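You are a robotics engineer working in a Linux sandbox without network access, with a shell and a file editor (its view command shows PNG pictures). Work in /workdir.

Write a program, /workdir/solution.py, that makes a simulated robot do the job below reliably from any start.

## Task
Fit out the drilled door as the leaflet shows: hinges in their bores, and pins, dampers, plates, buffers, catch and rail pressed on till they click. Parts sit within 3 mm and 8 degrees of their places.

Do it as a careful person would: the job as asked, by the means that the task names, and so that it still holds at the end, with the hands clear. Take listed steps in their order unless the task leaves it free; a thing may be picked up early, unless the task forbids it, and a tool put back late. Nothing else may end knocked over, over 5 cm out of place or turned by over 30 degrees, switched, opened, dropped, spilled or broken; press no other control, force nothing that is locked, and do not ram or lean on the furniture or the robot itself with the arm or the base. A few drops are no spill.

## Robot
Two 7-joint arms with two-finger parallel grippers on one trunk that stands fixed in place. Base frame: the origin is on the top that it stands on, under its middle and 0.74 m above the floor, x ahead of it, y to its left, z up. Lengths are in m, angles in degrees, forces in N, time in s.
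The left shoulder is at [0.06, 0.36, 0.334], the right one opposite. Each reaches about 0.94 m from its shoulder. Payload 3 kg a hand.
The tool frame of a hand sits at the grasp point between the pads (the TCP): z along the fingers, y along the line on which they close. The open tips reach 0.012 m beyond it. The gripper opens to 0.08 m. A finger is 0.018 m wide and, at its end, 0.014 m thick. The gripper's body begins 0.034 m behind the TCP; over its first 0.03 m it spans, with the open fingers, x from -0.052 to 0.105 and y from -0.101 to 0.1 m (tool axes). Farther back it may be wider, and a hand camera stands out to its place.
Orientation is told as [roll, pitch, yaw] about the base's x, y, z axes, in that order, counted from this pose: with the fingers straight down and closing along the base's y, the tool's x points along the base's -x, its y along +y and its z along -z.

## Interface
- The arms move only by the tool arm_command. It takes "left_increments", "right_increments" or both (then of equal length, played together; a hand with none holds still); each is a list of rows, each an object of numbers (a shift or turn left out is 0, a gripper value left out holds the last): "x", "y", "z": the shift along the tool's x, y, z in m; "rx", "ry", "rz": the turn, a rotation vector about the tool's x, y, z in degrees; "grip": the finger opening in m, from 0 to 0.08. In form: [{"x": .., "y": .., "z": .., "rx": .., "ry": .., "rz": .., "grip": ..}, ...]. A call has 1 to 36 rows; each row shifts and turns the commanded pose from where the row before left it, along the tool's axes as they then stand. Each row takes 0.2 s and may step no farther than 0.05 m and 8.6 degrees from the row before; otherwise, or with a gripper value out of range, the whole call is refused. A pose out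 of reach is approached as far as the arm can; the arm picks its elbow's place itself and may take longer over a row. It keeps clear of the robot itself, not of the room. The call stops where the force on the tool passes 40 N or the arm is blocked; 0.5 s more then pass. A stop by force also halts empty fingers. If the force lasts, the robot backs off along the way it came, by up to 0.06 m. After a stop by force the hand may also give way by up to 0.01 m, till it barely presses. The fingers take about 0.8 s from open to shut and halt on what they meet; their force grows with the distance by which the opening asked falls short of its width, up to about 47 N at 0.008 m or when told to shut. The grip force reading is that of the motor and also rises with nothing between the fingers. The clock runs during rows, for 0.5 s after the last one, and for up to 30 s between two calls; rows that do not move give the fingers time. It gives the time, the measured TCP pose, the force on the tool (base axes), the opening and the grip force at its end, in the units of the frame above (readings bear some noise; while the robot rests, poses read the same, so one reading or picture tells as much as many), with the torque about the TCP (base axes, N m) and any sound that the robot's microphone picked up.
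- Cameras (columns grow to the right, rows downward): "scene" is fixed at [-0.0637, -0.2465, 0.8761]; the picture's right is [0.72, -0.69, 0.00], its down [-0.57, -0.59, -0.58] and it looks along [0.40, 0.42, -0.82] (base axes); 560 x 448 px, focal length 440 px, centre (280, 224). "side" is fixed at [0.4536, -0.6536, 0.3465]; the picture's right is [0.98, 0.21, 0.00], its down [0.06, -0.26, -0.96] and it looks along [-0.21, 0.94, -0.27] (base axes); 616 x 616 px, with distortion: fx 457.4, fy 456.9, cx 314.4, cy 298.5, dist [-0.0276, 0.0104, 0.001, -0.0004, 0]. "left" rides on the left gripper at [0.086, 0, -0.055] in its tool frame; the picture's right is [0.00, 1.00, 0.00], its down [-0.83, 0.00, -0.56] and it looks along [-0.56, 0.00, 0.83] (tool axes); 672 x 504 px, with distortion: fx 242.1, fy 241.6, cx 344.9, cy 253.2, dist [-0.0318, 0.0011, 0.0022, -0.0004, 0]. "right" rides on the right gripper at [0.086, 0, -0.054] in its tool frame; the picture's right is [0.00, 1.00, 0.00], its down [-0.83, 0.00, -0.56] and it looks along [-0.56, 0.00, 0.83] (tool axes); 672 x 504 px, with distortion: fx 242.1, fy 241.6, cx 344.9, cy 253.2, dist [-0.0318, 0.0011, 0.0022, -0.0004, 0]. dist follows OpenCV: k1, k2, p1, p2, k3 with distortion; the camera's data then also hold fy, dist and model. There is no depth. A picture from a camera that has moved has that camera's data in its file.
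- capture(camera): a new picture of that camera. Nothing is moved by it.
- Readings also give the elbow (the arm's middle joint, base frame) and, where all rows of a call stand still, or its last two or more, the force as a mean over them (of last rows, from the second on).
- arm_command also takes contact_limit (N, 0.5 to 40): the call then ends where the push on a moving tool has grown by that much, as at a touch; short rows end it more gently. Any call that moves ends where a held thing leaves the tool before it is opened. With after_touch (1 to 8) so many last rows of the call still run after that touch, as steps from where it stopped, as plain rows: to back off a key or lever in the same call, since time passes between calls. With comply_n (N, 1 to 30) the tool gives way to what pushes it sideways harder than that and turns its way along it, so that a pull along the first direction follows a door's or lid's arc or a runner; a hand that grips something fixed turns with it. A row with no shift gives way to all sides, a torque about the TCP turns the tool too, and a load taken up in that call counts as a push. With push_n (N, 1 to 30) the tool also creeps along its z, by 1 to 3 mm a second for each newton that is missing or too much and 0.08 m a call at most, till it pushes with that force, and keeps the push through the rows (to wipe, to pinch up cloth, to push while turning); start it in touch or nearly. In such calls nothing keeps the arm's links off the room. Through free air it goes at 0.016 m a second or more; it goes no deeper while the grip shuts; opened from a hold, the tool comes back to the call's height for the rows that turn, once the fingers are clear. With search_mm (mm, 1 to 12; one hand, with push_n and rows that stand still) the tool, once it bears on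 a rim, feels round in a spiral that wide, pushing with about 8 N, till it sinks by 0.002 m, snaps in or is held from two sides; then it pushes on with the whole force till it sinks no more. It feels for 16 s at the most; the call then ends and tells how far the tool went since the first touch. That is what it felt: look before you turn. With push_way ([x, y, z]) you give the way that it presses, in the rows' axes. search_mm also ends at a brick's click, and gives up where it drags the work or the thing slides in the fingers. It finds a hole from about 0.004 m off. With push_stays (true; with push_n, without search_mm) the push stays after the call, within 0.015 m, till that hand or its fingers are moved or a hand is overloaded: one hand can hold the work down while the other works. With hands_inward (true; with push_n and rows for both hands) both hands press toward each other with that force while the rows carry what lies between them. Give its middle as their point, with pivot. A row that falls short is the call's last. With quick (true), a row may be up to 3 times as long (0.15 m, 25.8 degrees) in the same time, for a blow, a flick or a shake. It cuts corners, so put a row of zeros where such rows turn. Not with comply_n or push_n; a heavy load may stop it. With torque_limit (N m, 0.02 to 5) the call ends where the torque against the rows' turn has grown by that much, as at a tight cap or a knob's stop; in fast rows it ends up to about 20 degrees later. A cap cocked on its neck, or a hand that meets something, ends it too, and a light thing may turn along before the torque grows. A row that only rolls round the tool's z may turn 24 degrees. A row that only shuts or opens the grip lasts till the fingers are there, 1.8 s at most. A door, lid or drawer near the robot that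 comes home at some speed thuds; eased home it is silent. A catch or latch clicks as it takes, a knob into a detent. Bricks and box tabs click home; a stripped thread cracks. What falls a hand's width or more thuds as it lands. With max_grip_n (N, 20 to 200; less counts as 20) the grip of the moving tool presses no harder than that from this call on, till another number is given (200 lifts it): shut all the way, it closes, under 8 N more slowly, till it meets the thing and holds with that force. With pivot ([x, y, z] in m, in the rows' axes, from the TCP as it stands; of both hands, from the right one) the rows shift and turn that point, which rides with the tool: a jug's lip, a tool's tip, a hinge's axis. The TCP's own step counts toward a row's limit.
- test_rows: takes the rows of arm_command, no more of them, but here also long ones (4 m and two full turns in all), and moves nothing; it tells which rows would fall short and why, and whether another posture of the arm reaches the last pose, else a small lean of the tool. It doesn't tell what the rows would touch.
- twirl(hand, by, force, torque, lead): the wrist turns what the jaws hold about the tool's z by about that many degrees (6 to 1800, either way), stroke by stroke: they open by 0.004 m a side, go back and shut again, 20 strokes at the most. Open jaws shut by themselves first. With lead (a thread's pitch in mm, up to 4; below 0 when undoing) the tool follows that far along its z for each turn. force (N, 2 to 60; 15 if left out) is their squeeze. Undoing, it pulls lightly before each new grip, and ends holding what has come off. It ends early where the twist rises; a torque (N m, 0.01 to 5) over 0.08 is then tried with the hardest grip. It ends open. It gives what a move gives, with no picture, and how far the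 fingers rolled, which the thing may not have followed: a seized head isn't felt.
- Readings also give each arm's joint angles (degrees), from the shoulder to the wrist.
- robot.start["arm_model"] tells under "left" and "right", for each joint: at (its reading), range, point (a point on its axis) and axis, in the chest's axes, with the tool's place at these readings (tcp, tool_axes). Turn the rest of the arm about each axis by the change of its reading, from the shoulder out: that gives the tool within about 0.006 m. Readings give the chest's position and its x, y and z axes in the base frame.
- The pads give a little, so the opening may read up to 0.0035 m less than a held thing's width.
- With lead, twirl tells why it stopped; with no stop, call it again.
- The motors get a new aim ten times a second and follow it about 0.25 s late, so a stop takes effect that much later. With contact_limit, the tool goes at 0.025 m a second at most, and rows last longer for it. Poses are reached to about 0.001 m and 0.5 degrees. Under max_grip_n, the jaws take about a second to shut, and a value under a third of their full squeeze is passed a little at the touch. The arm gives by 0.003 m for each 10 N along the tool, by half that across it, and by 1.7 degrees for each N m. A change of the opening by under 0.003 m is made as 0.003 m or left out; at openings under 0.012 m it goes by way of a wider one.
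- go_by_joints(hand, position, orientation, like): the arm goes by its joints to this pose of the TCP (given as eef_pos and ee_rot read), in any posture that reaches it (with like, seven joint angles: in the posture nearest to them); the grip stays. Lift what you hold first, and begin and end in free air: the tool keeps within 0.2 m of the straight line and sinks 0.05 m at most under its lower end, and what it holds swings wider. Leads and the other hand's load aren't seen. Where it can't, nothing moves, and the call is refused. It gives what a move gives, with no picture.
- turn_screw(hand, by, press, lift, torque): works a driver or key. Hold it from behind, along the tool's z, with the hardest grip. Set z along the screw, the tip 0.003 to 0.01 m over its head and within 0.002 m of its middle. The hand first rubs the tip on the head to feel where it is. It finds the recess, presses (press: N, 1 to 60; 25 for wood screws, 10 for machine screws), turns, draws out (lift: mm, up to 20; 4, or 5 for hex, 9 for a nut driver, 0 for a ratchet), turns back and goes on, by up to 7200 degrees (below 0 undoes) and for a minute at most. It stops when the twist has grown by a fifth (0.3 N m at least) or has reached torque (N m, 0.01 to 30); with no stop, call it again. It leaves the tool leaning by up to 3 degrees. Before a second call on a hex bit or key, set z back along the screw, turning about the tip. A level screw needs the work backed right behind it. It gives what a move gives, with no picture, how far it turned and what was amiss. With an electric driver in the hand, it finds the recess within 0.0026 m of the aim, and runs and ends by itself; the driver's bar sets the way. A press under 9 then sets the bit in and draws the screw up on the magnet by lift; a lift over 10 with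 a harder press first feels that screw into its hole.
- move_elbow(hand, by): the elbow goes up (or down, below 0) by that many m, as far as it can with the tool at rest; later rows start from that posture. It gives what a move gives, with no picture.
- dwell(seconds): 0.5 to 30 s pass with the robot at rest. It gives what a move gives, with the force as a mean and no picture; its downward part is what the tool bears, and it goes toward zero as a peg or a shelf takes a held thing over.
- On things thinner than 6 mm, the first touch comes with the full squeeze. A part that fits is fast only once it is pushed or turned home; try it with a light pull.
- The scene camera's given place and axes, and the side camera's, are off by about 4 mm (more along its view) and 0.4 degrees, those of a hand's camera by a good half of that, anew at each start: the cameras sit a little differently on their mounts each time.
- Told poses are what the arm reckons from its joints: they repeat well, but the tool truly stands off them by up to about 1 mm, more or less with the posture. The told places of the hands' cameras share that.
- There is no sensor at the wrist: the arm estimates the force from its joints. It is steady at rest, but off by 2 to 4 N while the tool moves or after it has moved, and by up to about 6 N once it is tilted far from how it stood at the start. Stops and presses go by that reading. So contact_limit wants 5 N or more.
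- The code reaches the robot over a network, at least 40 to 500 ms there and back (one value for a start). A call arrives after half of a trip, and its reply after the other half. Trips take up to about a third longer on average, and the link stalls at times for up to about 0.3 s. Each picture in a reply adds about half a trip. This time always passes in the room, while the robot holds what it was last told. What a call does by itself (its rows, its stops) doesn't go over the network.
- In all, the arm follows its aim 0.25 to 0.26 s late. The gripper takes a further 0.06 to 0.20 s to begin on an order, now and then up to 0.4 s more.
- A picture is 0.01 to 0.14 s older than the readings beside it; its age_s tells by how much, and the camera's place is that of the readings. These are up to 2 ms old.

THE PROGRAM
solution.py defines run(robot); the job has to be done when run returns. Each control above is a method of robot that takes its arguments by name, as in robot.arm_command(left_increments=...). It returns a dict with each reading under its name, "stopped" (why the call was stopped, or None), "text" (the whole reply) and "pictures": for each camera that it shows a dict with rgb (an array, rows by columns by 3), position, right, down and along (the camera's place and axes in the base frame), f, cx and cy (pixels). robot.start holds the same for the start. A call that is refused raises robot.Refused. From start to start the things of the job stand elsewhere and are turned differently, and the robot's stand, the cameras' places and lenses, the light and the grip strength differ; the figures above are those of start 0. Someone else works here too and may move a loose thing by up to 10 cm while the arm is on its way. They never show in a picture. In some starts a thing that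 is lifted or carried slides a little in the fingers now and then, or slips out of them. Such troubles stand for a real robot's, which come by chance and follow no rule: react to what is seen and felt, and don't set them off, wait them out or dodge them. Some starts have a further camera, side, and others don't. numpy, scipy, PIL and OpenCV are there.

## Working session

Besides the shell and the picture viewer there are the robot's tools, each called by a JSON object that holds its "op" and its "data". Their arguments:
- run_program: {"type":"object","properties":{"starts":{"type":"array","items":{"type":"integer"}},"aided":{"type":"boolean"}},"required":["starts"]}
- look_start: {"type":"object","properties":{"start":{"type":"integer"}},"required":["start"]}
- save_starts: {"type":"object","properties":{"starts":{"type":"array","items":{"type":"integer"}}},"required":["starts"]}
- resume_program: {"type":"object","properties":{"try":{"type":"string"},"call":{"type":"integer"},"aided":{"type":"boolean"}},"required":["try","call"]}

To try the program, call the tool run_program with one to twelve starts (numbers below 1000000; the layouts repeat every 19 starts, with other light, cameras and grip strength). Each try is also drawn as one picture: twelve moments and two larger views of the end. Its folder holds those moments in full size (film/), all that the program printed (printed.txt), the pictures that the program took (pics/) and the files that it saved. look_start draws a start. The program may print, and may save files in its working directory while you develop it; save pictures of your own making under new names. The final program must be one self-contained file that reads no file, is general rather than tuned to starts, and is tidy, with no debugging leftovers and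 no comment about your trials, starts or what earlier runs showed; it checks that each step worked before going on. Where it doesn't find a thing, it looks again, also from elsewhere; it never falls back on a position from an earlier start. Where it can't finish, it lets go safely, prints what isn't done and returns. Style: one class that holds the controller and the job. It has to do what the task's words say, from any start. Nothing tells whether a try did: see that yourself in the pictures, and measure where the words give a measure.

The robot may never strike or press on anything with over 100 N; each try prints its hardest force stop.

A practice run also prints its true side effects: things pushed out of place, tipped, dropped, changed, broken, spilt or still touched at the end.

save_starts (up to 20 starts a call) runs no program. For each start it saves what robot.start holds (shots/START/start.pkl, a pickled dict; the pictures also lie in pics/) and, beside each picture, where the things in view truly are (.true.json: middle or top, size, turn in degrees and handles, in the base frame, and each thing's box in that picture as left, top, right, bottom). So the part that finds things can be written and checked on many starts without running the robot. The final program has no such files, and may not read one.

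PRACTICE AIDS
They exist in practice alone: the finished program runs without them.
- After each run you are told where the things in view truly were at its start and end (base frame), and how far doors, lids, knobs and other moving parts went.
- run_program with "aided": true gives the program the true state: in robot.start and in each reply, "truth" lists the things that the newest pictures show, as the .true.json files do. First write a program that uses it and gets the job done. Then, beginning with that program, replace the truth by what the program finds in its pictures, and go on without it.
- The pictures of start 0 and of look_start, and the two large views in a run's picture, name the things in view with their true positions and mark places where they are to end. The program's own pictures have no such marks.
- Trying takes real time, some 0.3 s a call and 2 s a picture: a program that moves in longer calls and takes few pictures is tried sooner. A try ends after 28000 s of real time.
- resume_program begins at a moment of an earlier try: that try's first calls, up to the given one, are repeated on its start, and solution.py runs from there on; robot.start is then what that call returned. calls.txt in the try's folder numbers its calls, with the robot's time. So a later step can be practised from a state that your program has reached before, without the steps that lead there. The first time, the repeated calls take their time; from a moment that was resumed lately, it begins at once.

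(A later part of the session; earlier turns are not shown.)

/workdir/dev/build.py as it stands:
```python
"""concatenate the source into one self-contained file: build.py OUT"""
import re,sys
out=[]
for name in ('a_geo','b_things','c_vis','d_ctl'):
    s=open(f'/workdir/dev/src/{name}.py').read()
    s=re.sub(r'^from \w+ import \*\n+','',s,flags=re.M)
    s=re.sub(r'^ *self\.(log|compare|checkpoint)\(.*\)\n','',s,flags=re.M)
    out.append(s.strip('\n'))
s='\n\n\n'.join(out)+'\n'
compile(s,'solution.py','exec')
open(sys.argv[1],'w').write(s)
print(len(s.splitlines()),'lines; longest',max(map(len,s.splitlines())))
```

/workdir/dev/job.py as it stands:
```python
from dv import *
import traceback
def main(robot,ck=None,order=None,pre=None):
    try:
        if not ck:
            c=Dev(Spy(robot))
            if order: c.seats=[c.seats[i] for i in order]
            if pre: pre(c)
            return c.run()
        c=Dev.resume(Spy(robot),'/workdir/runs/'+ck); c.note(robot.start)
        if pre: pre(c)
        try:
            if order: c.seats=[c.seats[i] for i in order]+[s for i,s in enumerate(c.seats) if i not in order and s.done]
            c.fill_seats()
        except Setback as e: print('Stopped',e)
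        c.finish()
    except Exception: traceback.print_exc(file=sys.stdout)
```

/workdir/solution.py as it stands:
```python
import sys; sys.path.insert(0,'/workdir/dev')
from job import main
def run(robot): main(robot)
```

```bash
cd /workdir/dev; sed -n 481,980p src/d_ctl.py
```

```text
        tools, which = combine(poses, grasps["pose"]), np.tile(np.arange(len(grasps)), len(poses))
        alive = np.nonzero((tilt(tools) < 50) & (abs(tools[:, 2, 1]) < 0.45))[0]
        hands = hands_of(grasps)
        snug = clearance(place(tools[alive], hands[which[alive]]), obstacles, 4.0)
        alive, snug = alive[snug > least], snug[snug > least]
        tools, which = tools[alive], which[alive]
        gap = np.min([clearance(place(moved, hands[which]), obstacles, 7.0) for moved in (
            at(z=4) @ tools, at(z=rise / 2) @ tools, at(z=rise) @ tools, tools @ at(z=-STAND_OFF / 2),
            tools @ at(z=-STAND_OFF))], 0)
        joints, strain = best_postures(arm, tools, arm.joints, pull)
        strain += blocked(tools[:, :3, 3] + 2 * Z, (tools @ at(z=-STAND_OFF / 2) @ CAMERA)[:, :3, 3], obstacles)
        partner = grown(arm_solids(self.other(arm), self.other(arm).parked)[0], 9)
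        limbs = np.concatenate([arm_solids(arm, joints)[1], place(tools, PALM[-1:])], 1)
        strain += crowding(np.minimum(clearance(limbs, [*obstacles, *partner], 40.0),
                                      clearance(place(at(z=50), limbs), partner, 40.0)), 5, 10)
        found = Record(cost=np.full((len(poses), len(grasps)), np.inf), joints=np.zeros((len(poses), len(grasps), 7)))
        found.joints.reshape(-1, 7)[alive] = joints
        found.cost.flat[alive] = (grasps["cost"][which] + (tilt(tools) / 35) ** 2 + crowding(gap, least, 1.5) + strain
                                  + crowding(snug, least, 1) / 2 + self.random.uniform(0, self.snags, len(alive)))
        best = found.cost.argmin(0), np.arange(len(grasps))
        return Record(cost=found.cost[best], poses=poses[best[0]], joints=found.joints[best])

    def target(self, seat):
        return self.door.pose @ seat.pose

    def fitting_costs(self, arm, part, seat):
        """How hard it is to fit the part with each of its grasps."""
        form = part.shape
        cost, fitting = np.full(len(form.grasps), np.inf), form.grasps["use"] == FITTING
        cost[fitting] = self.ways(arm, self.target(seat) @ form.symmetry, form.grasps[fitting], part,
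                                  form.travel + HOVER).cost
        return cost

    def meeting(self, giver, part, grasp, onward):
        """How to pass a part held by this grasp to the other hand, given the onward costs of that hand's grasps."""
        form, taker, draw = part.shape, self.other(giver), self.random.integers
        choices = np.repeat(np.argsort(onward)[:80], len(form.symmetry))
        choices = self.random.permutation(choices[np.isfinite(onward[choices])])[:500]
        takes = form.grasps[choices]
        takes["pose"] = form.symmetry[draw(len(form.symmetry), size=len(takes))] @ takes["pose"]
        hands = hands_of(takes, 4)
        giving = place(grasp["pose"], hand_solids(grasp["width"]))
        leaving = place(grasp["pose"] @ shift([0 * Z, -15 * Z]), hand_solids(grasp["width"] + SPREAD)).reshape(-1, 4, 4)
        gap = np.minimum(clearance(place(takes["pose"] @ at(z=-15), hands), giving, 8.0),
                         clearance(place(takes["pose"], hands), [*giving, *leaving], 8.0))
        cost = onward[choices] + crowding(gap, 1.2, 2)
        if not np.isfinite(cost).any():
            return Record(cost=np.inf)
        k = self.random.choice(np.argsort(cost)[:min(25, np.isfinite(cost).sum())], 4000)
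        spots = self.random.uniform([230, -120, 110], [400, 120, 220], (4000, 3))
        poses = shift(spots) @ turn(Rotation.random(4000, self.random).as_rotvec(degrees=True))
        gives, gets = poses @ grasp["pose"], poses @ takes["pose"][k]
        cost = (cost[k] + (tilt(gives) / 70) ** 2 + (tilt(gets) / 70) ** 2 + spots[:, 2] / 200
                + giver.side * (gives[:, 1, 2] - gets[:, 1, 2]) + 1.5)
        i = np.argsort(cost)[:400]
        (give_joints, give_strain), (get_joints, get_strain) = (
            best_postures(arm, tools[i], arm.joints, pull=0) for arm, tools in ((giver, gives), (taker, gets)))
        cost, plans = cost[i] + give_strain + get_strain, [Record(cost=np.inf)]
        for j in np.argsort(cost)[:min(40, np.isfinite(cost).sum())]:
            limbs = [np.concatenate(arm_solids(arm, joints[j])[:2]) for arm, joints in ((giver, give_joints), (taker, get_joints))]
            palms = [place(tools[i[j]], PALM) for tools in (gives, gets)]
            gap = min(clearance(limbs[0], [*limbs[1], *palms[1]], 60.0), clearance(limbs[1], palms[0], 60.0),
                      clearance(np.concatenate([limbs[0][3:], limbs[1][3:], *palms]), self.scenery(part), 60.0),
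                      clearance(np.concatenate(palms), self.unknown, 60.0) + 25)
            plans.append(Record(cost=cost[j] + crowding(gap, 20, 15), pose=poses[i[j]], grasp=takes[k[i[j]]],
                                give_joints=give_joints[j], get_joints=get_joints[j]))
        return min(plans, key=lambda plan: plan.cost)

    def drags(self, part):
        """Plans to draw a part under the fingertips to where there is more room round it."""
        edges, solids = put(part.pose, part.shape.edges[:, :3]), place(part.pose, part.shape.solids)
        top = edges[edges[:, 2] > edges[:, 2].max() - 1].mean(0)
        yaw, pitch, roll, x, y = self.random.uniform(-1, 1, (5, 8000)) * np.c_[[180, 25, 12, 6, 9]]
        tools = shift(top + Z) @ turn(Z, yaw) @ DOWN @ turn(Y, pitch) @ turn(X, roll) @ shift(np.c_[x, y, 0 * x - 12])
        tips = listed(inv(part.pose) @ tools, 0, 0, (x / 6) ** 2 + (y / 9) ** 2)
        hands = place(tools, hand_solids(0))
        tips = tips[np.argsort(tips["cost"] + crowding(clearance(hands, self.scenery(part), 7.0), 0.4, 2))[:200]]
        pulls = put(turn(Z, np.arange(0, 360, 10)), np.outer([25, 45, 70], X)).reshape(-1, 3)
        trails = place(shift(np.linspace(pulls / 5, pulls, 6, axis=1) + 3 * Z), solids)
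        below = floor(top[None], self.supports())
        free = (clearance(trails, self.scenery(part)).min(1) > 0) & (floor(top + pulls, self.supports()) == below)
        leeway = (clearance(trails[:, -1], self.fixed[1:], 120.0) / 3 - norm(pulls, axis=1) / 20
                  + clearance(trails[:, -1], [s for s in self.scenery(part) if s[2, 3] + s[3, 2] > below + 1], 25.0))
        plans = []
        for arm in self.arms:
            start = self.ways(arm, part.pose[None], tips, part, 30)
            for rank, i in enumerate(np.argsort(-leeway - 1000 * free)[:min(5, free.sum())]):
                cost = np.max([start.cost] + [self.ways(arm, shift([pulls[i] * share]) @ part.pose, tips, part, 30).cost
                                              for share in (0.5, 1)], 0)
                j = cost.argmin()
                plans.append(Record(cost=cost[j] + 22 + rank / 2 - 3 * part.tries, arm=arm, grasp=tips[j], use=DRAGGING,
                                    joints=start.joints[j], pull=pulls[i]))
        return plans

    def plan(self, part, seat):
        """Which arm takes a loose part and how: to fit it, to pass it on, or to bring it into the open."""
        form, plans = part.shape, []
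        onward = {arm.name: self.fitting_costs(arm, part, seat) for arm in self.arms}

        def picks(arm, poses, grasps):
            ways = self.ways(arm, poses, grasps, part, 60)
            grasps = grasps.copy()
            grasps["pose"] = inv(part.pose) @ ways.poses @ grasps["pose"]
            return ways.cost, grasps, ways.joints

        def consider(i, use, rest):
            plans.append(Record(cost=cost[i] + rest, arm=arm, grasp=grasps[i], use=use, joints=joints[i]))

        for arm in self.arms:
            cost, grasps, joints = picks(arm, part.pose @ form.symmetry, form.grasps)
            direct = (cost + onward[arm.name]).argmin()
            consider(direct, FITTING, onward[arm.name][direct])
            consider(cost.argmin(), MOVING, 17 + 10 * part.moves)
            left, theirs = cost.copy(), onward[self.other(arm).name]
            left[grasps["use"] == FITTING] += 2
            for _ in range(8):
                i = left.argmin()
                if left[i] + theirs.min() + 5 < min(plan.cost for plan in plans):
                    consider(i, PASSING, 2 + self.meeting(arm, part, grasps[i], theirs).cost)
                left += 2 * (norm(form.grasps["pose"] - form.grasps["pose"][i], axis=(1, 2)) < 8)
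                left[i] = np.inf
        if min(plan.cost for plan in plans) > 20:
            tight = tight_grasps(form, part.pose, self.scenery(part), self.random)
            for arm in self.arms if len(tight) else ():
                cost, grasps, joints = picks(arm, part.pose[None], tight)
                consider(cost.argmin(), MOVING, 18 + 10 * part.moves)
        if min(plan.cost for plan in plans) > 28 - 3 * part.tries:
            plans += self.drags(part)
        self.log("plans", form.name, [(p.arm.name[0], "MPFD"[p.use], round(float(p.cost), 1)) for p in plans if p.cost < 99])
        best = min(plans, key=lambda plan: plan.cost)
        if not np.isfinite(best.cost):
            raise Setback("no way to take the %s" % form.name)
        return best

    # ------------------------------------------------------------ handling

    def held(self, arm):
        """The grasp by which the arm holds its load now."""
        grasp = np.array([arm.grasp])
        grasp["pose"] = inv(arm.load.pose) @ arm.pose
        return grasp

    def approach(self, arm, part, grasp, joints):
        """Brings the open fingers to a part, after a last look at it; gives by what pose they miss it."""
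        hold = grasp["pose"]
        self.grip(arm, grasp["opening"])
        self.go_to(arm, part.pose @ hold @ at(z=-STAND_OFF), joints)
        before = centre(part)
        view = without(self.capture(arm), self.things(part), self.scenery())
        seen = self.refit(part, [view], (0.5, 0.5, 0.3, 0.3, 0.3, 1), (3, 2, 1.5, 1, 0.8))
        if not seen or norm(centre(part) - before) > 3.5:
            raise Setback("the %s has been moved" % part.shape.name)
        self.steer(arm, part.pose @ hold @ at(z=-14))
        self.glide(arm, part.pose @ hold @ at(z=0 if grasp["width"] else 5), step=2, contact_limit=6)
        self.log("reached", (inv(part.pose @ hold) @ arm.pose)[:3, 3], turn_vector(inv(part.pose @ hold) @ arm.pose))
        return inv(part.pose @ hold) @ arm.pose

    def take(self, arm, part, grasp, joints):
        """Closes the fingers on a part."""
        miss = self.approach(arm, part, grasp, joints)
        if norm(miss[:3, 3]) < 3.5:
            self.grip(arm, 0)
        error = arm.opening - grasp["width"] + 0.5
        if error > 2 or error < (0.4 * -grasp["width"] - 2 if grasp["use"] == MOVING else -3):
            self.withdraw(arm, grasp["opening"])
            raise Setback("the fingers do not close on the %s" % part.shape.name)
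        part.pose = arm.pose @ inv(grasp["pose"] @ shift(miss[:3, 3] * [1, 0, 1]) @ turn(turn_vector(miss) * Y))
        arm.load, arm.grasp = part, grasp

    def withdraw(self, arm, opening=None):
        """Lets go and backs off."""
        arm.load = None
        self.grip(arm, opening or arm.opening + SPREAD + 0.5)
        self.glide(arm, arm.pose @ at(z=-STAND_OFF), step=12)

    def drag(self, arm, part, plan):
        """Draws a part along under the shut fingertips."""
        self.approach(arm, part, plan.grasp, plan.joints)
        self.glide(arm, shift(plan.pull - 1.5 * Z) @ arm.pose, step=4, contact_limit=15)
        self.glide(arm, arm.pose @ at(z=-STAND_OFF), step=8)
        part.pose = shift(plan.pull / 2) @ part.pose
        self.lose(part)

    def choose(self, form):
        """The most promising loose part of a kind: well seen, not hemmed in, or in the way on the door."""
        loose = [part for part in self.parts if part.shape is form and not part.seat]

        def promise(part):
            near = [norm(centre(one) - centre(part)) for one in loose]
            doubts = sum(norm((centre(part) - spot)[:2]) < 15 for spot in self.doubts)
            on_door = (abs(put(inv(self.door.pose), centre(part)))[:2] < [110, 180]).all()
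            return min(part.rating / form.radius, 3) - part.tries - doubts - np.exp(-np.divide(near, 25)).sum() + 2 * on_door

        return max(loose, key=promise, default=None)

    def fetch(self, seat):
        """Picks up a part for the seat."""
        part = self.choose(seat.shape)
        if not part or part.tries > 3:
            self.survey_table()
            raise Setback("no %s within reach" % seat.shape.name)
        try:
            self.inspect(part)
            self.compare(part)
            if part.shape is not seat.shape:
                raise Setback("that is no %s" % seat.shape.name)
            plan = self.plan(part, seat)
            self.park(self.other(plan.arm))
            if plan.use == DRAGGING:
                return self.drag(plan.arm, part, plan)
            self.take(plan.arm, part, plan.grasp, plan.joints)
        except Setback:
            part.tries += 1
            raise
        part.next = plan.use
        self.glide(plan.arm, at(z=max(30, seat.shape.travel + 8)) @ plan.arm.pose, step=5)

    def place_load(self, arm, views, leeway):
        """Finds how the load sits between the pads; tells whether the views show it. One view can only confirm it."""
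        part, form, screens = arm.load, arm.load.shape, self.scenery(arm.load)
        pivot, angles = shift(put(arm.pose, 5 * Z)), np.arange(-24, 25, 6)
        poses = pivot @ turn(arm.pose[:3, 1], angles) @ inv(pivot) @ part.pose
        shifts = grid(9, 9, 1.5).reshape(-1, 3) @ arm.pose[:3, [0, 2, 1]].T
        scores = sweep(form, poses, shifts, views, screens, 1.5) - 0.15 * abs(angles)[:, None] - 0.5 * norm(shifts, axis=1)
        i, j = np.unravel_index(scores.argmax(), scores.shape)
        fits = [fit(form, pose, views, screens, leeway, pinch=arm.pose)[0]
                for pose in (part.pose, shift(shifts[j]) @ poses[i], part.pose @ form.flip)]
        ratings = np.array([rating(form, pose, views, screens) for pose in fits]) - [0, 4, 12 + 100 * (form is PLATE)]
        self.log("load", form.name, len(views), ratings, shifts[j], angles[i], (fits[ratings.argmax()] - part.pose)[:3, 3], turn_vector(fits[ratings.argmax()] @ inv(part.pose)))
        best = fits[ratings.argmax()]
        stray = norm(put(best, form.edges[:, :3]) - put(fits[0], form.edges[:, :3]), axis=1).max()
        seen = ratings.max() > form.evidence * 2 / 3 and (len(views) > 1 or stray < 2.5)
        if seen:
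            part.pose = best
        return seen

    def sight_load(self, arm):
        """Finds the load by the camera of the hand that holds it, from which the rail's bar hides its posts."""
        if arm.load.shape is RAIL:
            return False
        view = without(self.capture(arm), self.things(arm.load), self.scenery())
        return self.place_load(arm, [view], (0.5, 0.2, 0.5, 0.5, 1.5, 0.5))

    def sight_load_across(self, arm):
        """Finds the load by the camera of the other hand."""
        viewer = self.other(arm)
        self.spread(viewer)
        if not self.place_load(arm, self.close_views(viewer, arm.load, 2), (2, 2, 2, 1.5, 2.5, 1.5)):
            raise Setback("the %s is not seen between the fingers" % arm.load.shape.name)

    def hand_over(self, giver, seat):
        """Passes the load to the other hand."""
        part, taker = giver.load, self.other(giver)
        self.sight_load(giver)
        onward = self.fitting_costs(taker, part, seat)
        plan = self.meeting(giver, part, self.held(giver)[0], onward)
        if not np.isfinite(plan.cost):
            raise Setback("the hands cannot meet")
        self.park(taker)
        self.go_to(giver, plan.pose @ inv(part.pose) @ giver.pose, plan.give_joints)
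        self.sight_load_across(giver)
        hand = place(part.pose @ plan.grasp["pose"], hand_solids(plan.grasp["opening"]))
        if clearance(hand, place(giver.pose, hand_solids(giver.opening))) < 0:
            raise Setback("the %s has slid in the fingers" % part.shape.name)
        self.take(taker, part, plan.grasp, plan.get_joints)
        part.next = FITTING
        self.withdraw(giver)

    def put_down(self, arm):
        """Lays the load on a free place of the door, where both hands can get at it."""
        part, form = arm.load, arm.load.shape
        self.park(self.other(arm))
        spots = put(self.door.pose, [[x, y, 0] for x in (25, -55) for y in (0, 30, -30, 110, -110)])
        free = clearance(place(shift(spots), [cylinder(form.radius, 1, 30)]), self.scenery(part, self.door, self.board), 40.0)
        spot = spots[(free - np.arange(len(spots)) + self.random.uniform(0, 5 * (part.moves + self.snags), len(spots))).argmax()]
        rests = [poses for poses in resting_poses(form, spot, self.supports()) if poses[0, 2, 3] > spot[2] - 1]
        way = self.ways(arm, at(z=1.5) @ combine(np.concatenate(rests), form.symmetry), self.held(arm), part, 40, -1.5)
        if not np.isfinite(way.cost[0]):
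            raise Setback("no place to lay the %s" % form.name)
        goal = way.poses[0] @ inv(part.pose) @ arm.pose
        self.go_to(arm, at(z=14) @ goal, way.joints[0])
        if not self.glide(arm, at(z=-6) @ goal, step=1, contact_limit=5):
            self.lift(arm, 0.6)
        part.moves, part.tries = part.moves + 1, 0
        self.withdraw(arm)

    # ------------------------------------------------------------ fitting

    def push(self, arm, force):
        """Pushes straight down, easing off what presses sideways, till a click is heard or the tool sinks no more."""
        clicks, idle, ease = self.clicks, arm.force, 0 * Z
        for attempt in range(6):
            before = arm.pose[2, 3]
            rows = [dict(zip("xyz", (ease @ arm.pose[:3, :3] / 2000).tolist()))] * 2 + [{}] * 6
            self.command(arm, rows, push_n=force, push_way=(-arm.pose[2, :3]).tolist())
            ease = SIDEWAYS_GIVE * (arm.force - idle) * [1, 1, 0]
            if self.clicks > clicks or before - arm.pose[2, 3] < 1 and (norm(ease) < 0.7 or attempt > 1):
                return

    def sight_door(self, arm):
        """Corrects the door's pose for this posture of the arm; gives the view."""
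        view = self.capture(arm)
        if not self.refit(self.door, [view], (3, 3, 1, 0.02, 0.02, 1)):
            self.door_in_doubt = True
            raise Setback("the door has been moved")
        return view

    def hold_over(self, arm, seat):
        """Brings the load precisely over its seat."""
        part, form = arm.load, seat.shape
        self.park(self.other(arm))
        way = self.ways(arm, self.target(seat) @ form.symmetry, self.held(arm), part, form.travel + HOVER, -1)
        if not np.isfinite(way.cost[0]):
            part.next = PASSING
            raise Setback("the %s cannot be fitted as it is held" % form.name)
        turned = inv(self.target(seat)) @ way.poses[0]

        def above(height):
            return at(z=form.travel + height) @ self.target(seat) @ turned @ inv(part.pose) @ arm.pose

        self.go_above(arm, above(HOVER), way.joints[0])
        if (not self.sight_load(arm) or self.snags % 4 == 2) and self.snags % 4 != 3:
            self.sight_load_across(arm)
            self.sight_load(arm)
            self.park(self.other(arm))
        if not np.isfinite(self.ways(arm, self.target(seat) @ turned[None], self.held(arm), part, HOVER, -2).cost[0]):
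            raise Setback("the %s has slid in the fingers" % form.name)
        self.compare(part)
        self.go_near(arm, above(HOVER), way.joints[0])
        view = self.sight_door(arm)
        if form is not RAIL and not self.refit(part, [view], (0.3, 0.1, 0.3, 0.3, 1, 0.3), (2, 1.5, 1, 0.8), arm.pose):
            self.sight_load(arm)
        self.compare(part)
        self.steer(arm, above(5))

    def insert(self, arm, seat):
        """Sets the load on its seat, pushes it in and lets go."""
        part, form = arm.load, seat.shape
        self.hold_over(arm, seat)
        clicks = self.clicks

        def height():
            return (part.pose - self.target(seat))[2, 3]

        def outside():
            return height() > (4 if form is RAIL else form.travel - 3.5) and self.clicks == clicks

        self.glide(arm, shift((self.target(seat) - part.pose)[:3, 3] - 2 * Z) @ arm.pose, step=2, contact_limit=8)
        self.log("height", height(), "of", form.travel)
        if outside() and form.shaft:
            self.push(arm, 14)
        if outside():
            self.command(arm, [{}] * 3, push_n=12, search_mm=4, push_way=(-arm.pose[2, :3]).tolist())
            self.log("searched", height(), (part.pose - self.target(seat))[:2, 3])
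        if not outside() and self.clicks == clicks and (form is not HINGE or height() > 1.5):
            self.push(arm, 12 if form is HINGE else 26)
        self.log("pushed", height(), (part.pose - self.target(seat))[:2, 3], self.clicks - clicks)
        if height() > (2.5 if form is HINGE else form.travel - 5) and self.clicks == clicks:
            self.lift(arm, form.travel + HOVER - height())
            self.door_in_doubt = True
            raise Setback("the %s does not go in" % form.name)
        self.withdraw(arm)
        part.seat, seat.part, part.pose = seat, part, self.target(seat)
        seat.done = form is HINGE or self.clicks > clicks
        self.sight_door(arm)
        self.compare(part)
        self.log("SEATED", form.name, seat.done)

    def press(self, seat):
        """Presses a part that sits on its seat with the fingertips till it clicks."""
        part, form = seat.part, seat.shape
        ways = [self.ways(arm, part.pose @ form.symmetry, form.presses, part, 30, pull=0.015) for arm in self.arms]
        arm, way = min(zip(self.arms, ways), key=lambda pair: pair[1].cost.min())
        i, clicks = way.cost.argmin(), self.clicks
        if not np.isfinite(way.cost[i]):
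            raise Setback("no way to press the %s" % form.name)
        relative = inv(part.pose) @ way.poses[i] @ form.presses["pose"][i]
        self.park(self.other(arm))
        self.grip(arm, form.presses["opening"][i])
        self.go_near(arm, at(z=max(form.travel, 20) + 5) @ part.pose @ relative, way.joints[i])
        self.sight_door(arm)
        home = part.pose @ relative
        self.steer(arm, at(z=max(form.travel, 12) + 2) @ home)
        missing = self.glide(arm, at(z=-6) @ home, step=2, contact_limit=7) and self.clicks == clicks
        for force in 18, 30:
            if not missing and self.clicks == clicks:
                self.push(arm, force)
        if not missing and self.clicks == clicks:
            self.glide(arm, at(z=-8) @ arm.pose, step=1)
        height = (arm.pose - home)[2, 3]
        self.lift(arm, max(form.travel, 30))
        self.log("PRESSED", form.name, height, self.clicks - clicks, missing)
        seat.done = self.clicks > clicks
        if missing:
            self.lose(part)
        elif not seat.done:
            self.review(seat, height)
        if not seat.done:
            raise Setback("the %s does not click" % form.name)

    def review(self, seat, height):
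        """Looks at a part that does not click at this height; unless it sits as it should, it counts as loose again."""
        part, home = seat.part, self.target(seat)
        part.pose = at(z=max(height, 0)) @ home
        reading = self.examine(part)
        _, form, pose = reading or (0, part.shape, part.pose)
        error = inv(home) @ pose
        if form is PLATE and height < 3:
            pose = pose @ form.flip
        elif form is seat.shape and error[2, 2] > 0.9 and norm(error[:2, 3]) < 4:
            part.pose = home
            return
        part.shape, part.pose = form, pose
        self.unseat(part)

    # ------------------------------------------------------------ the job

    def holder(self):
        return next((arm for arm in self.arms if arm.load), None)

    def advance(self, seat):
        """Does the next thing that brings a part home to the seat."""
        arm = self.holder()
        if self.door_in_doubt:
            self.find_door(arm or self.handiest(centre(self.door)))
        elif self.mislaid and not arm:
            self.look_round()
        else:
            if seat.part:
                self.press(seat)
            elif not arm:
                self.fetch(seat)
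            elif arm.load.shape is not seat.shape:
                self.put_down(arm)
            elif arm.load.next == FITTING:
                self.insert(arm, seat)
            elif arm.load.next == PASSING:
                self.hand_over(arm, seat)
            else:
                self.put_down(arm)
            self.snags = 0

    def fill_seats(self):
        """Works on the seats in their order, and changes the approach when setbacks recur."""
        while seat := next((seat for seat in self.seats if not seat.done), None):
            seat.steps += 1
            if seat.steps > 45 or self.snags > 15:
                raise Setback("the %s cannot be brought home" % seat.shape.name)
            try:
                self.advance(seat)
            except Setback as reason:
                self.snags += 1
                self.log("SETBACK", reason)
                if self.holder() and self.snags % 4 == 0:
                    part = self.holder().load
                    part.next = PASSING if part.next == MOVING else MOVING
            self.checkpoint()

    def persist(self, action, *arguments):
        for tries_left in 2, 1, 0:
            try:
                return action(*arguments)
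            except Setback:
                if not tries_left:
                    raise

    def let_go(self, arm):
        """Lays down what the hand still holds, or at least lowers it till it bears."""
        try:
            self.persist(self.put_down, arm)
        except Setback:
            if arm.load:
                self.glide(arm, at(z=-min(arm.pose[2, 3], 170)) @ arm.pose, step=5, contact_limit=6)
                self.withdraw(arm)

    def run(self):
        try:
            self.persist(self.find_workplace)
            for arm in self.arms:
                self.persist(self.calibrate, arm)
            self.persist(self.survey_table)
            self.checkpoint()
            self.fill_seats()
        except (Setback, self.robot.Refused) as reason:
            print("Stopped:", reason)
        self.finish()

    def finish(self):
        for action, arm in product((self.let_go, self.park), self.arms):
            try:
                if arm.load or action == self.park:
                    self.persist(action, arm)
            except (Setback, self.robot.Refused) as reason:
                print("While clearing the hands:", reason)
        missing = [seat.shape.name for seat in self.seats if not seat.done]
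        print("Not fitted: " + ", ".join(missing) if missing else "The door is fitted out.")


def run(robot):
    DoorFitter(robot).run()
```

```bash
cd /workdir; cp solution.py dev/launcher.py; python3 dev/build.py /workdir/solution.py
```

```text
1669 lines; longest 131
```

{"op": "run_program", "data": {"starts": [20]}}

```text
start 20: the program ran to its end; ended at 2295 s after 1180 calls; force stops 1, the hardest at 40 N; side effects: none; picture: runs/019_start20/film.png
truly, at the start (base frame, m): cup hinge middle [0.406, 0.508, 0.044], turned 116.0 degrees; cup hinge middle [0.325, 0.445, 0.044], turned -90.0 degrees; hinge damper middle [0.309, 0.544, 0.02], turned 105.0 degrees; cross plate middle [0.236, 0.44, 0.021], turned -90.0 degrees; hinge damper middle [0.378, 0.643, 0.011], turned 23.0 degrees; cross plate middle [0.115, 0.614, 0.012], turned 144.0 degrees; locking pin middle [0.195, -0.045, 0.024], turned -90.0 degrees; locking pin middle [0.204, -0.079, 0.015], turned 32.0 degrees; locking pin middle [0.262, -0.087, 0.015], turned 22.0 degrees; locking pin middle [0.321, -0.009, 0.015], turned 60.0 degrees; door buffer middle [0.438, 0.003, 0.016], turned 154.0 degrees; door buffer middle [0.256, -0.156, 0.016], turned 67.0 degrees; catch button middle [0.101, -0.179, 0.009], turned 95.0 degrees; glove rail middle [0.31, -0.12, 0.04], turned 0.0 degrees; door leaflet middle [0.579, 0.187, 0.133], turned -92.0 degrees; green kit board middle [0.31, 0.195, 0.013], turned -90.0 degrees
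truly, at the end (base frame, m): cup hinge middle [0.379, 0.301, 0.05], turned -91.0 degrees; cup hinge middle [0.38, 0.091, 0.05], turned -89.0 degrees; hinge damper middle [0.382, 0.092, 0.048], turned -90.0 degrees; cross plate middle [0.391, 0.092, 0.071], turned -89.0 degrees; hinge damper middle [0.382, 0.301, 0.048], turned -91.0 degrees; cross plate middle [0.39, 0.301, 0.071], turned -90.0 degrees; locking pin middle [0.373, 0.277, 0.028], turned 59.0 degrees; locking pin middle [0.373, 0.067, 0.028], turned 34.0 degrees; locking pin middle [0.373, 0.115, 0.028], turned -83.0 degrees; locking pin middle [0.373, 0.325, 0.028], turned -26.0 degrees; door buffer middle [0.201, 0.351, 0.028], turned 179.0 degrees; door buffer middle [0.202, 0.041, 0.028], turned -52.0 degrees; catch button middle [0.204, 0.196, 0.026], turned 26.0 degrees; glove rail middle [0.267, 0.196, 0.042], turned -90.0 degrees; chopstick middle [0.176, -0.57, 0.002], turned -90.0 degrees; chopstick middle [0.16, -0.57, 0.002], turned -90.0 degrees
The door is fitted out.
```

View /workdir/runs/019_start20/film.png

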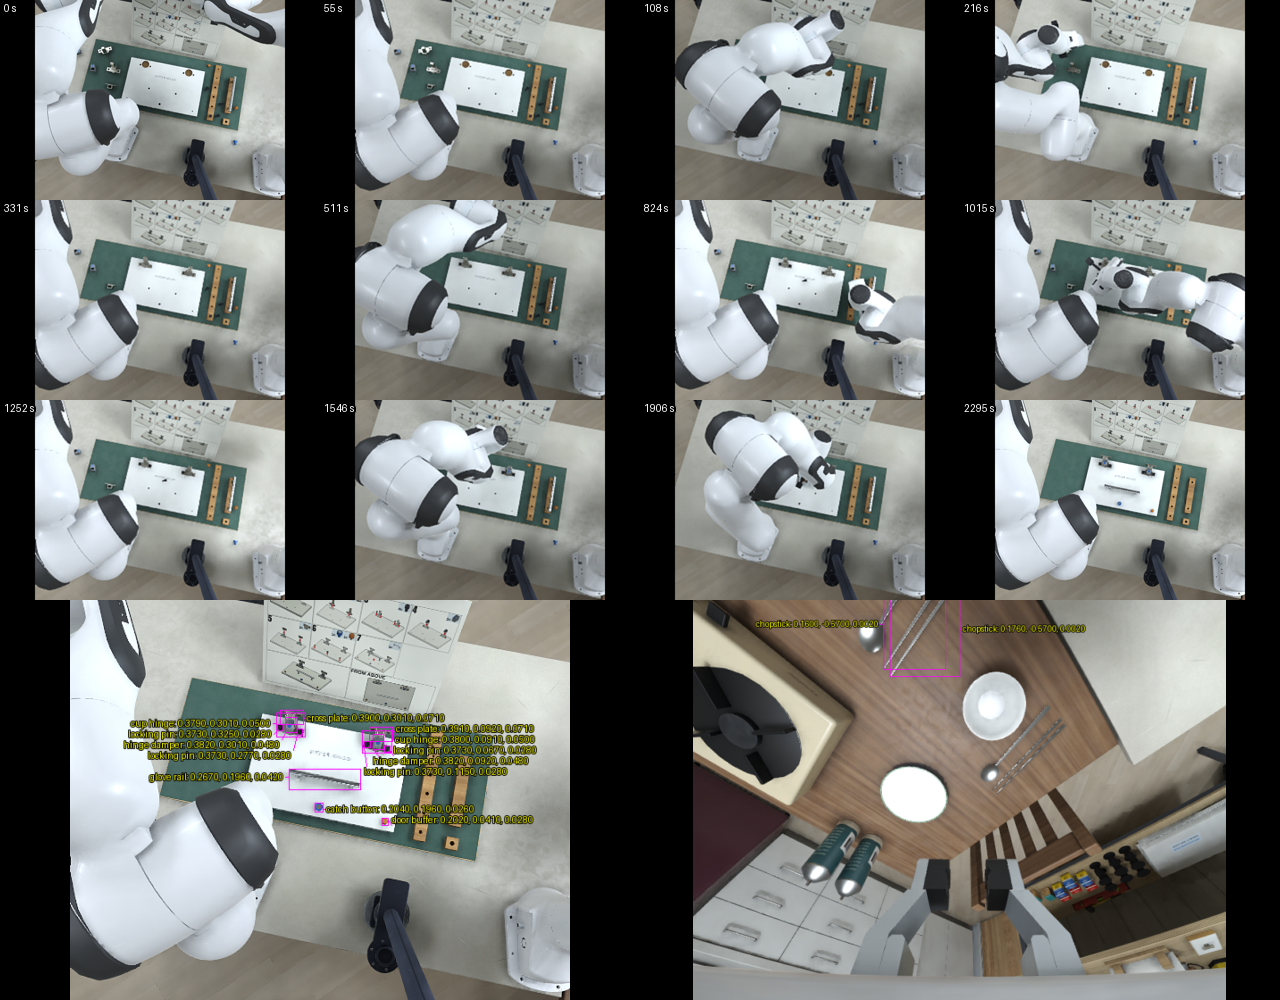

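```bash
cd /workdir; cp solution.py dev/sol_019.py; cat dev/ev.sh; ls runs/019_start20 | head; tail -3 runs/019_start20/calls.txt | cut -c1-300
```

```text
#!/bin/bash
# ev.sh RUN: event overview
awk '/^#[0-9]/{n=$1;t=$2} /SETBACK|SEATED|PRESSED|pushed|searched|height|REFUSED|hinge off|plans/{print n,t,$0}' /workdir/runs/$1/log.txt | sed -e 's/  */ /g' -e 's/np.float64//g' -e 's/it found no way there.*like.://' -e "s/plans \([a-z]*\) .*/plan \1/" | awk '{if($3=="height"||$3=="pushed"||$3=="searched"||$3=="plan"){$1="";$2=""; printf "%s;",$0} else print $0}' | sed 's/  */ /g' | cut -c1-${W:-200}
calls.txt
film
film.png
pics
printed.txt
solution.py
1170 2288.4 s arm_command
1171 2291.6 s go_by_joints
1172 2294.9 s go_by_joints
```

```bash
cd /workdir; cp dev/launcher.py solution.py; df -h /workdir | tail -1; du -sh runs; free -g | head -2
```

```text
/dev/vda        252G  4.3G   77G   6% /
2.7G	runs
               total        used        free      shared  buff/cache   available
Mem:               3           0           3           0           0           3
```

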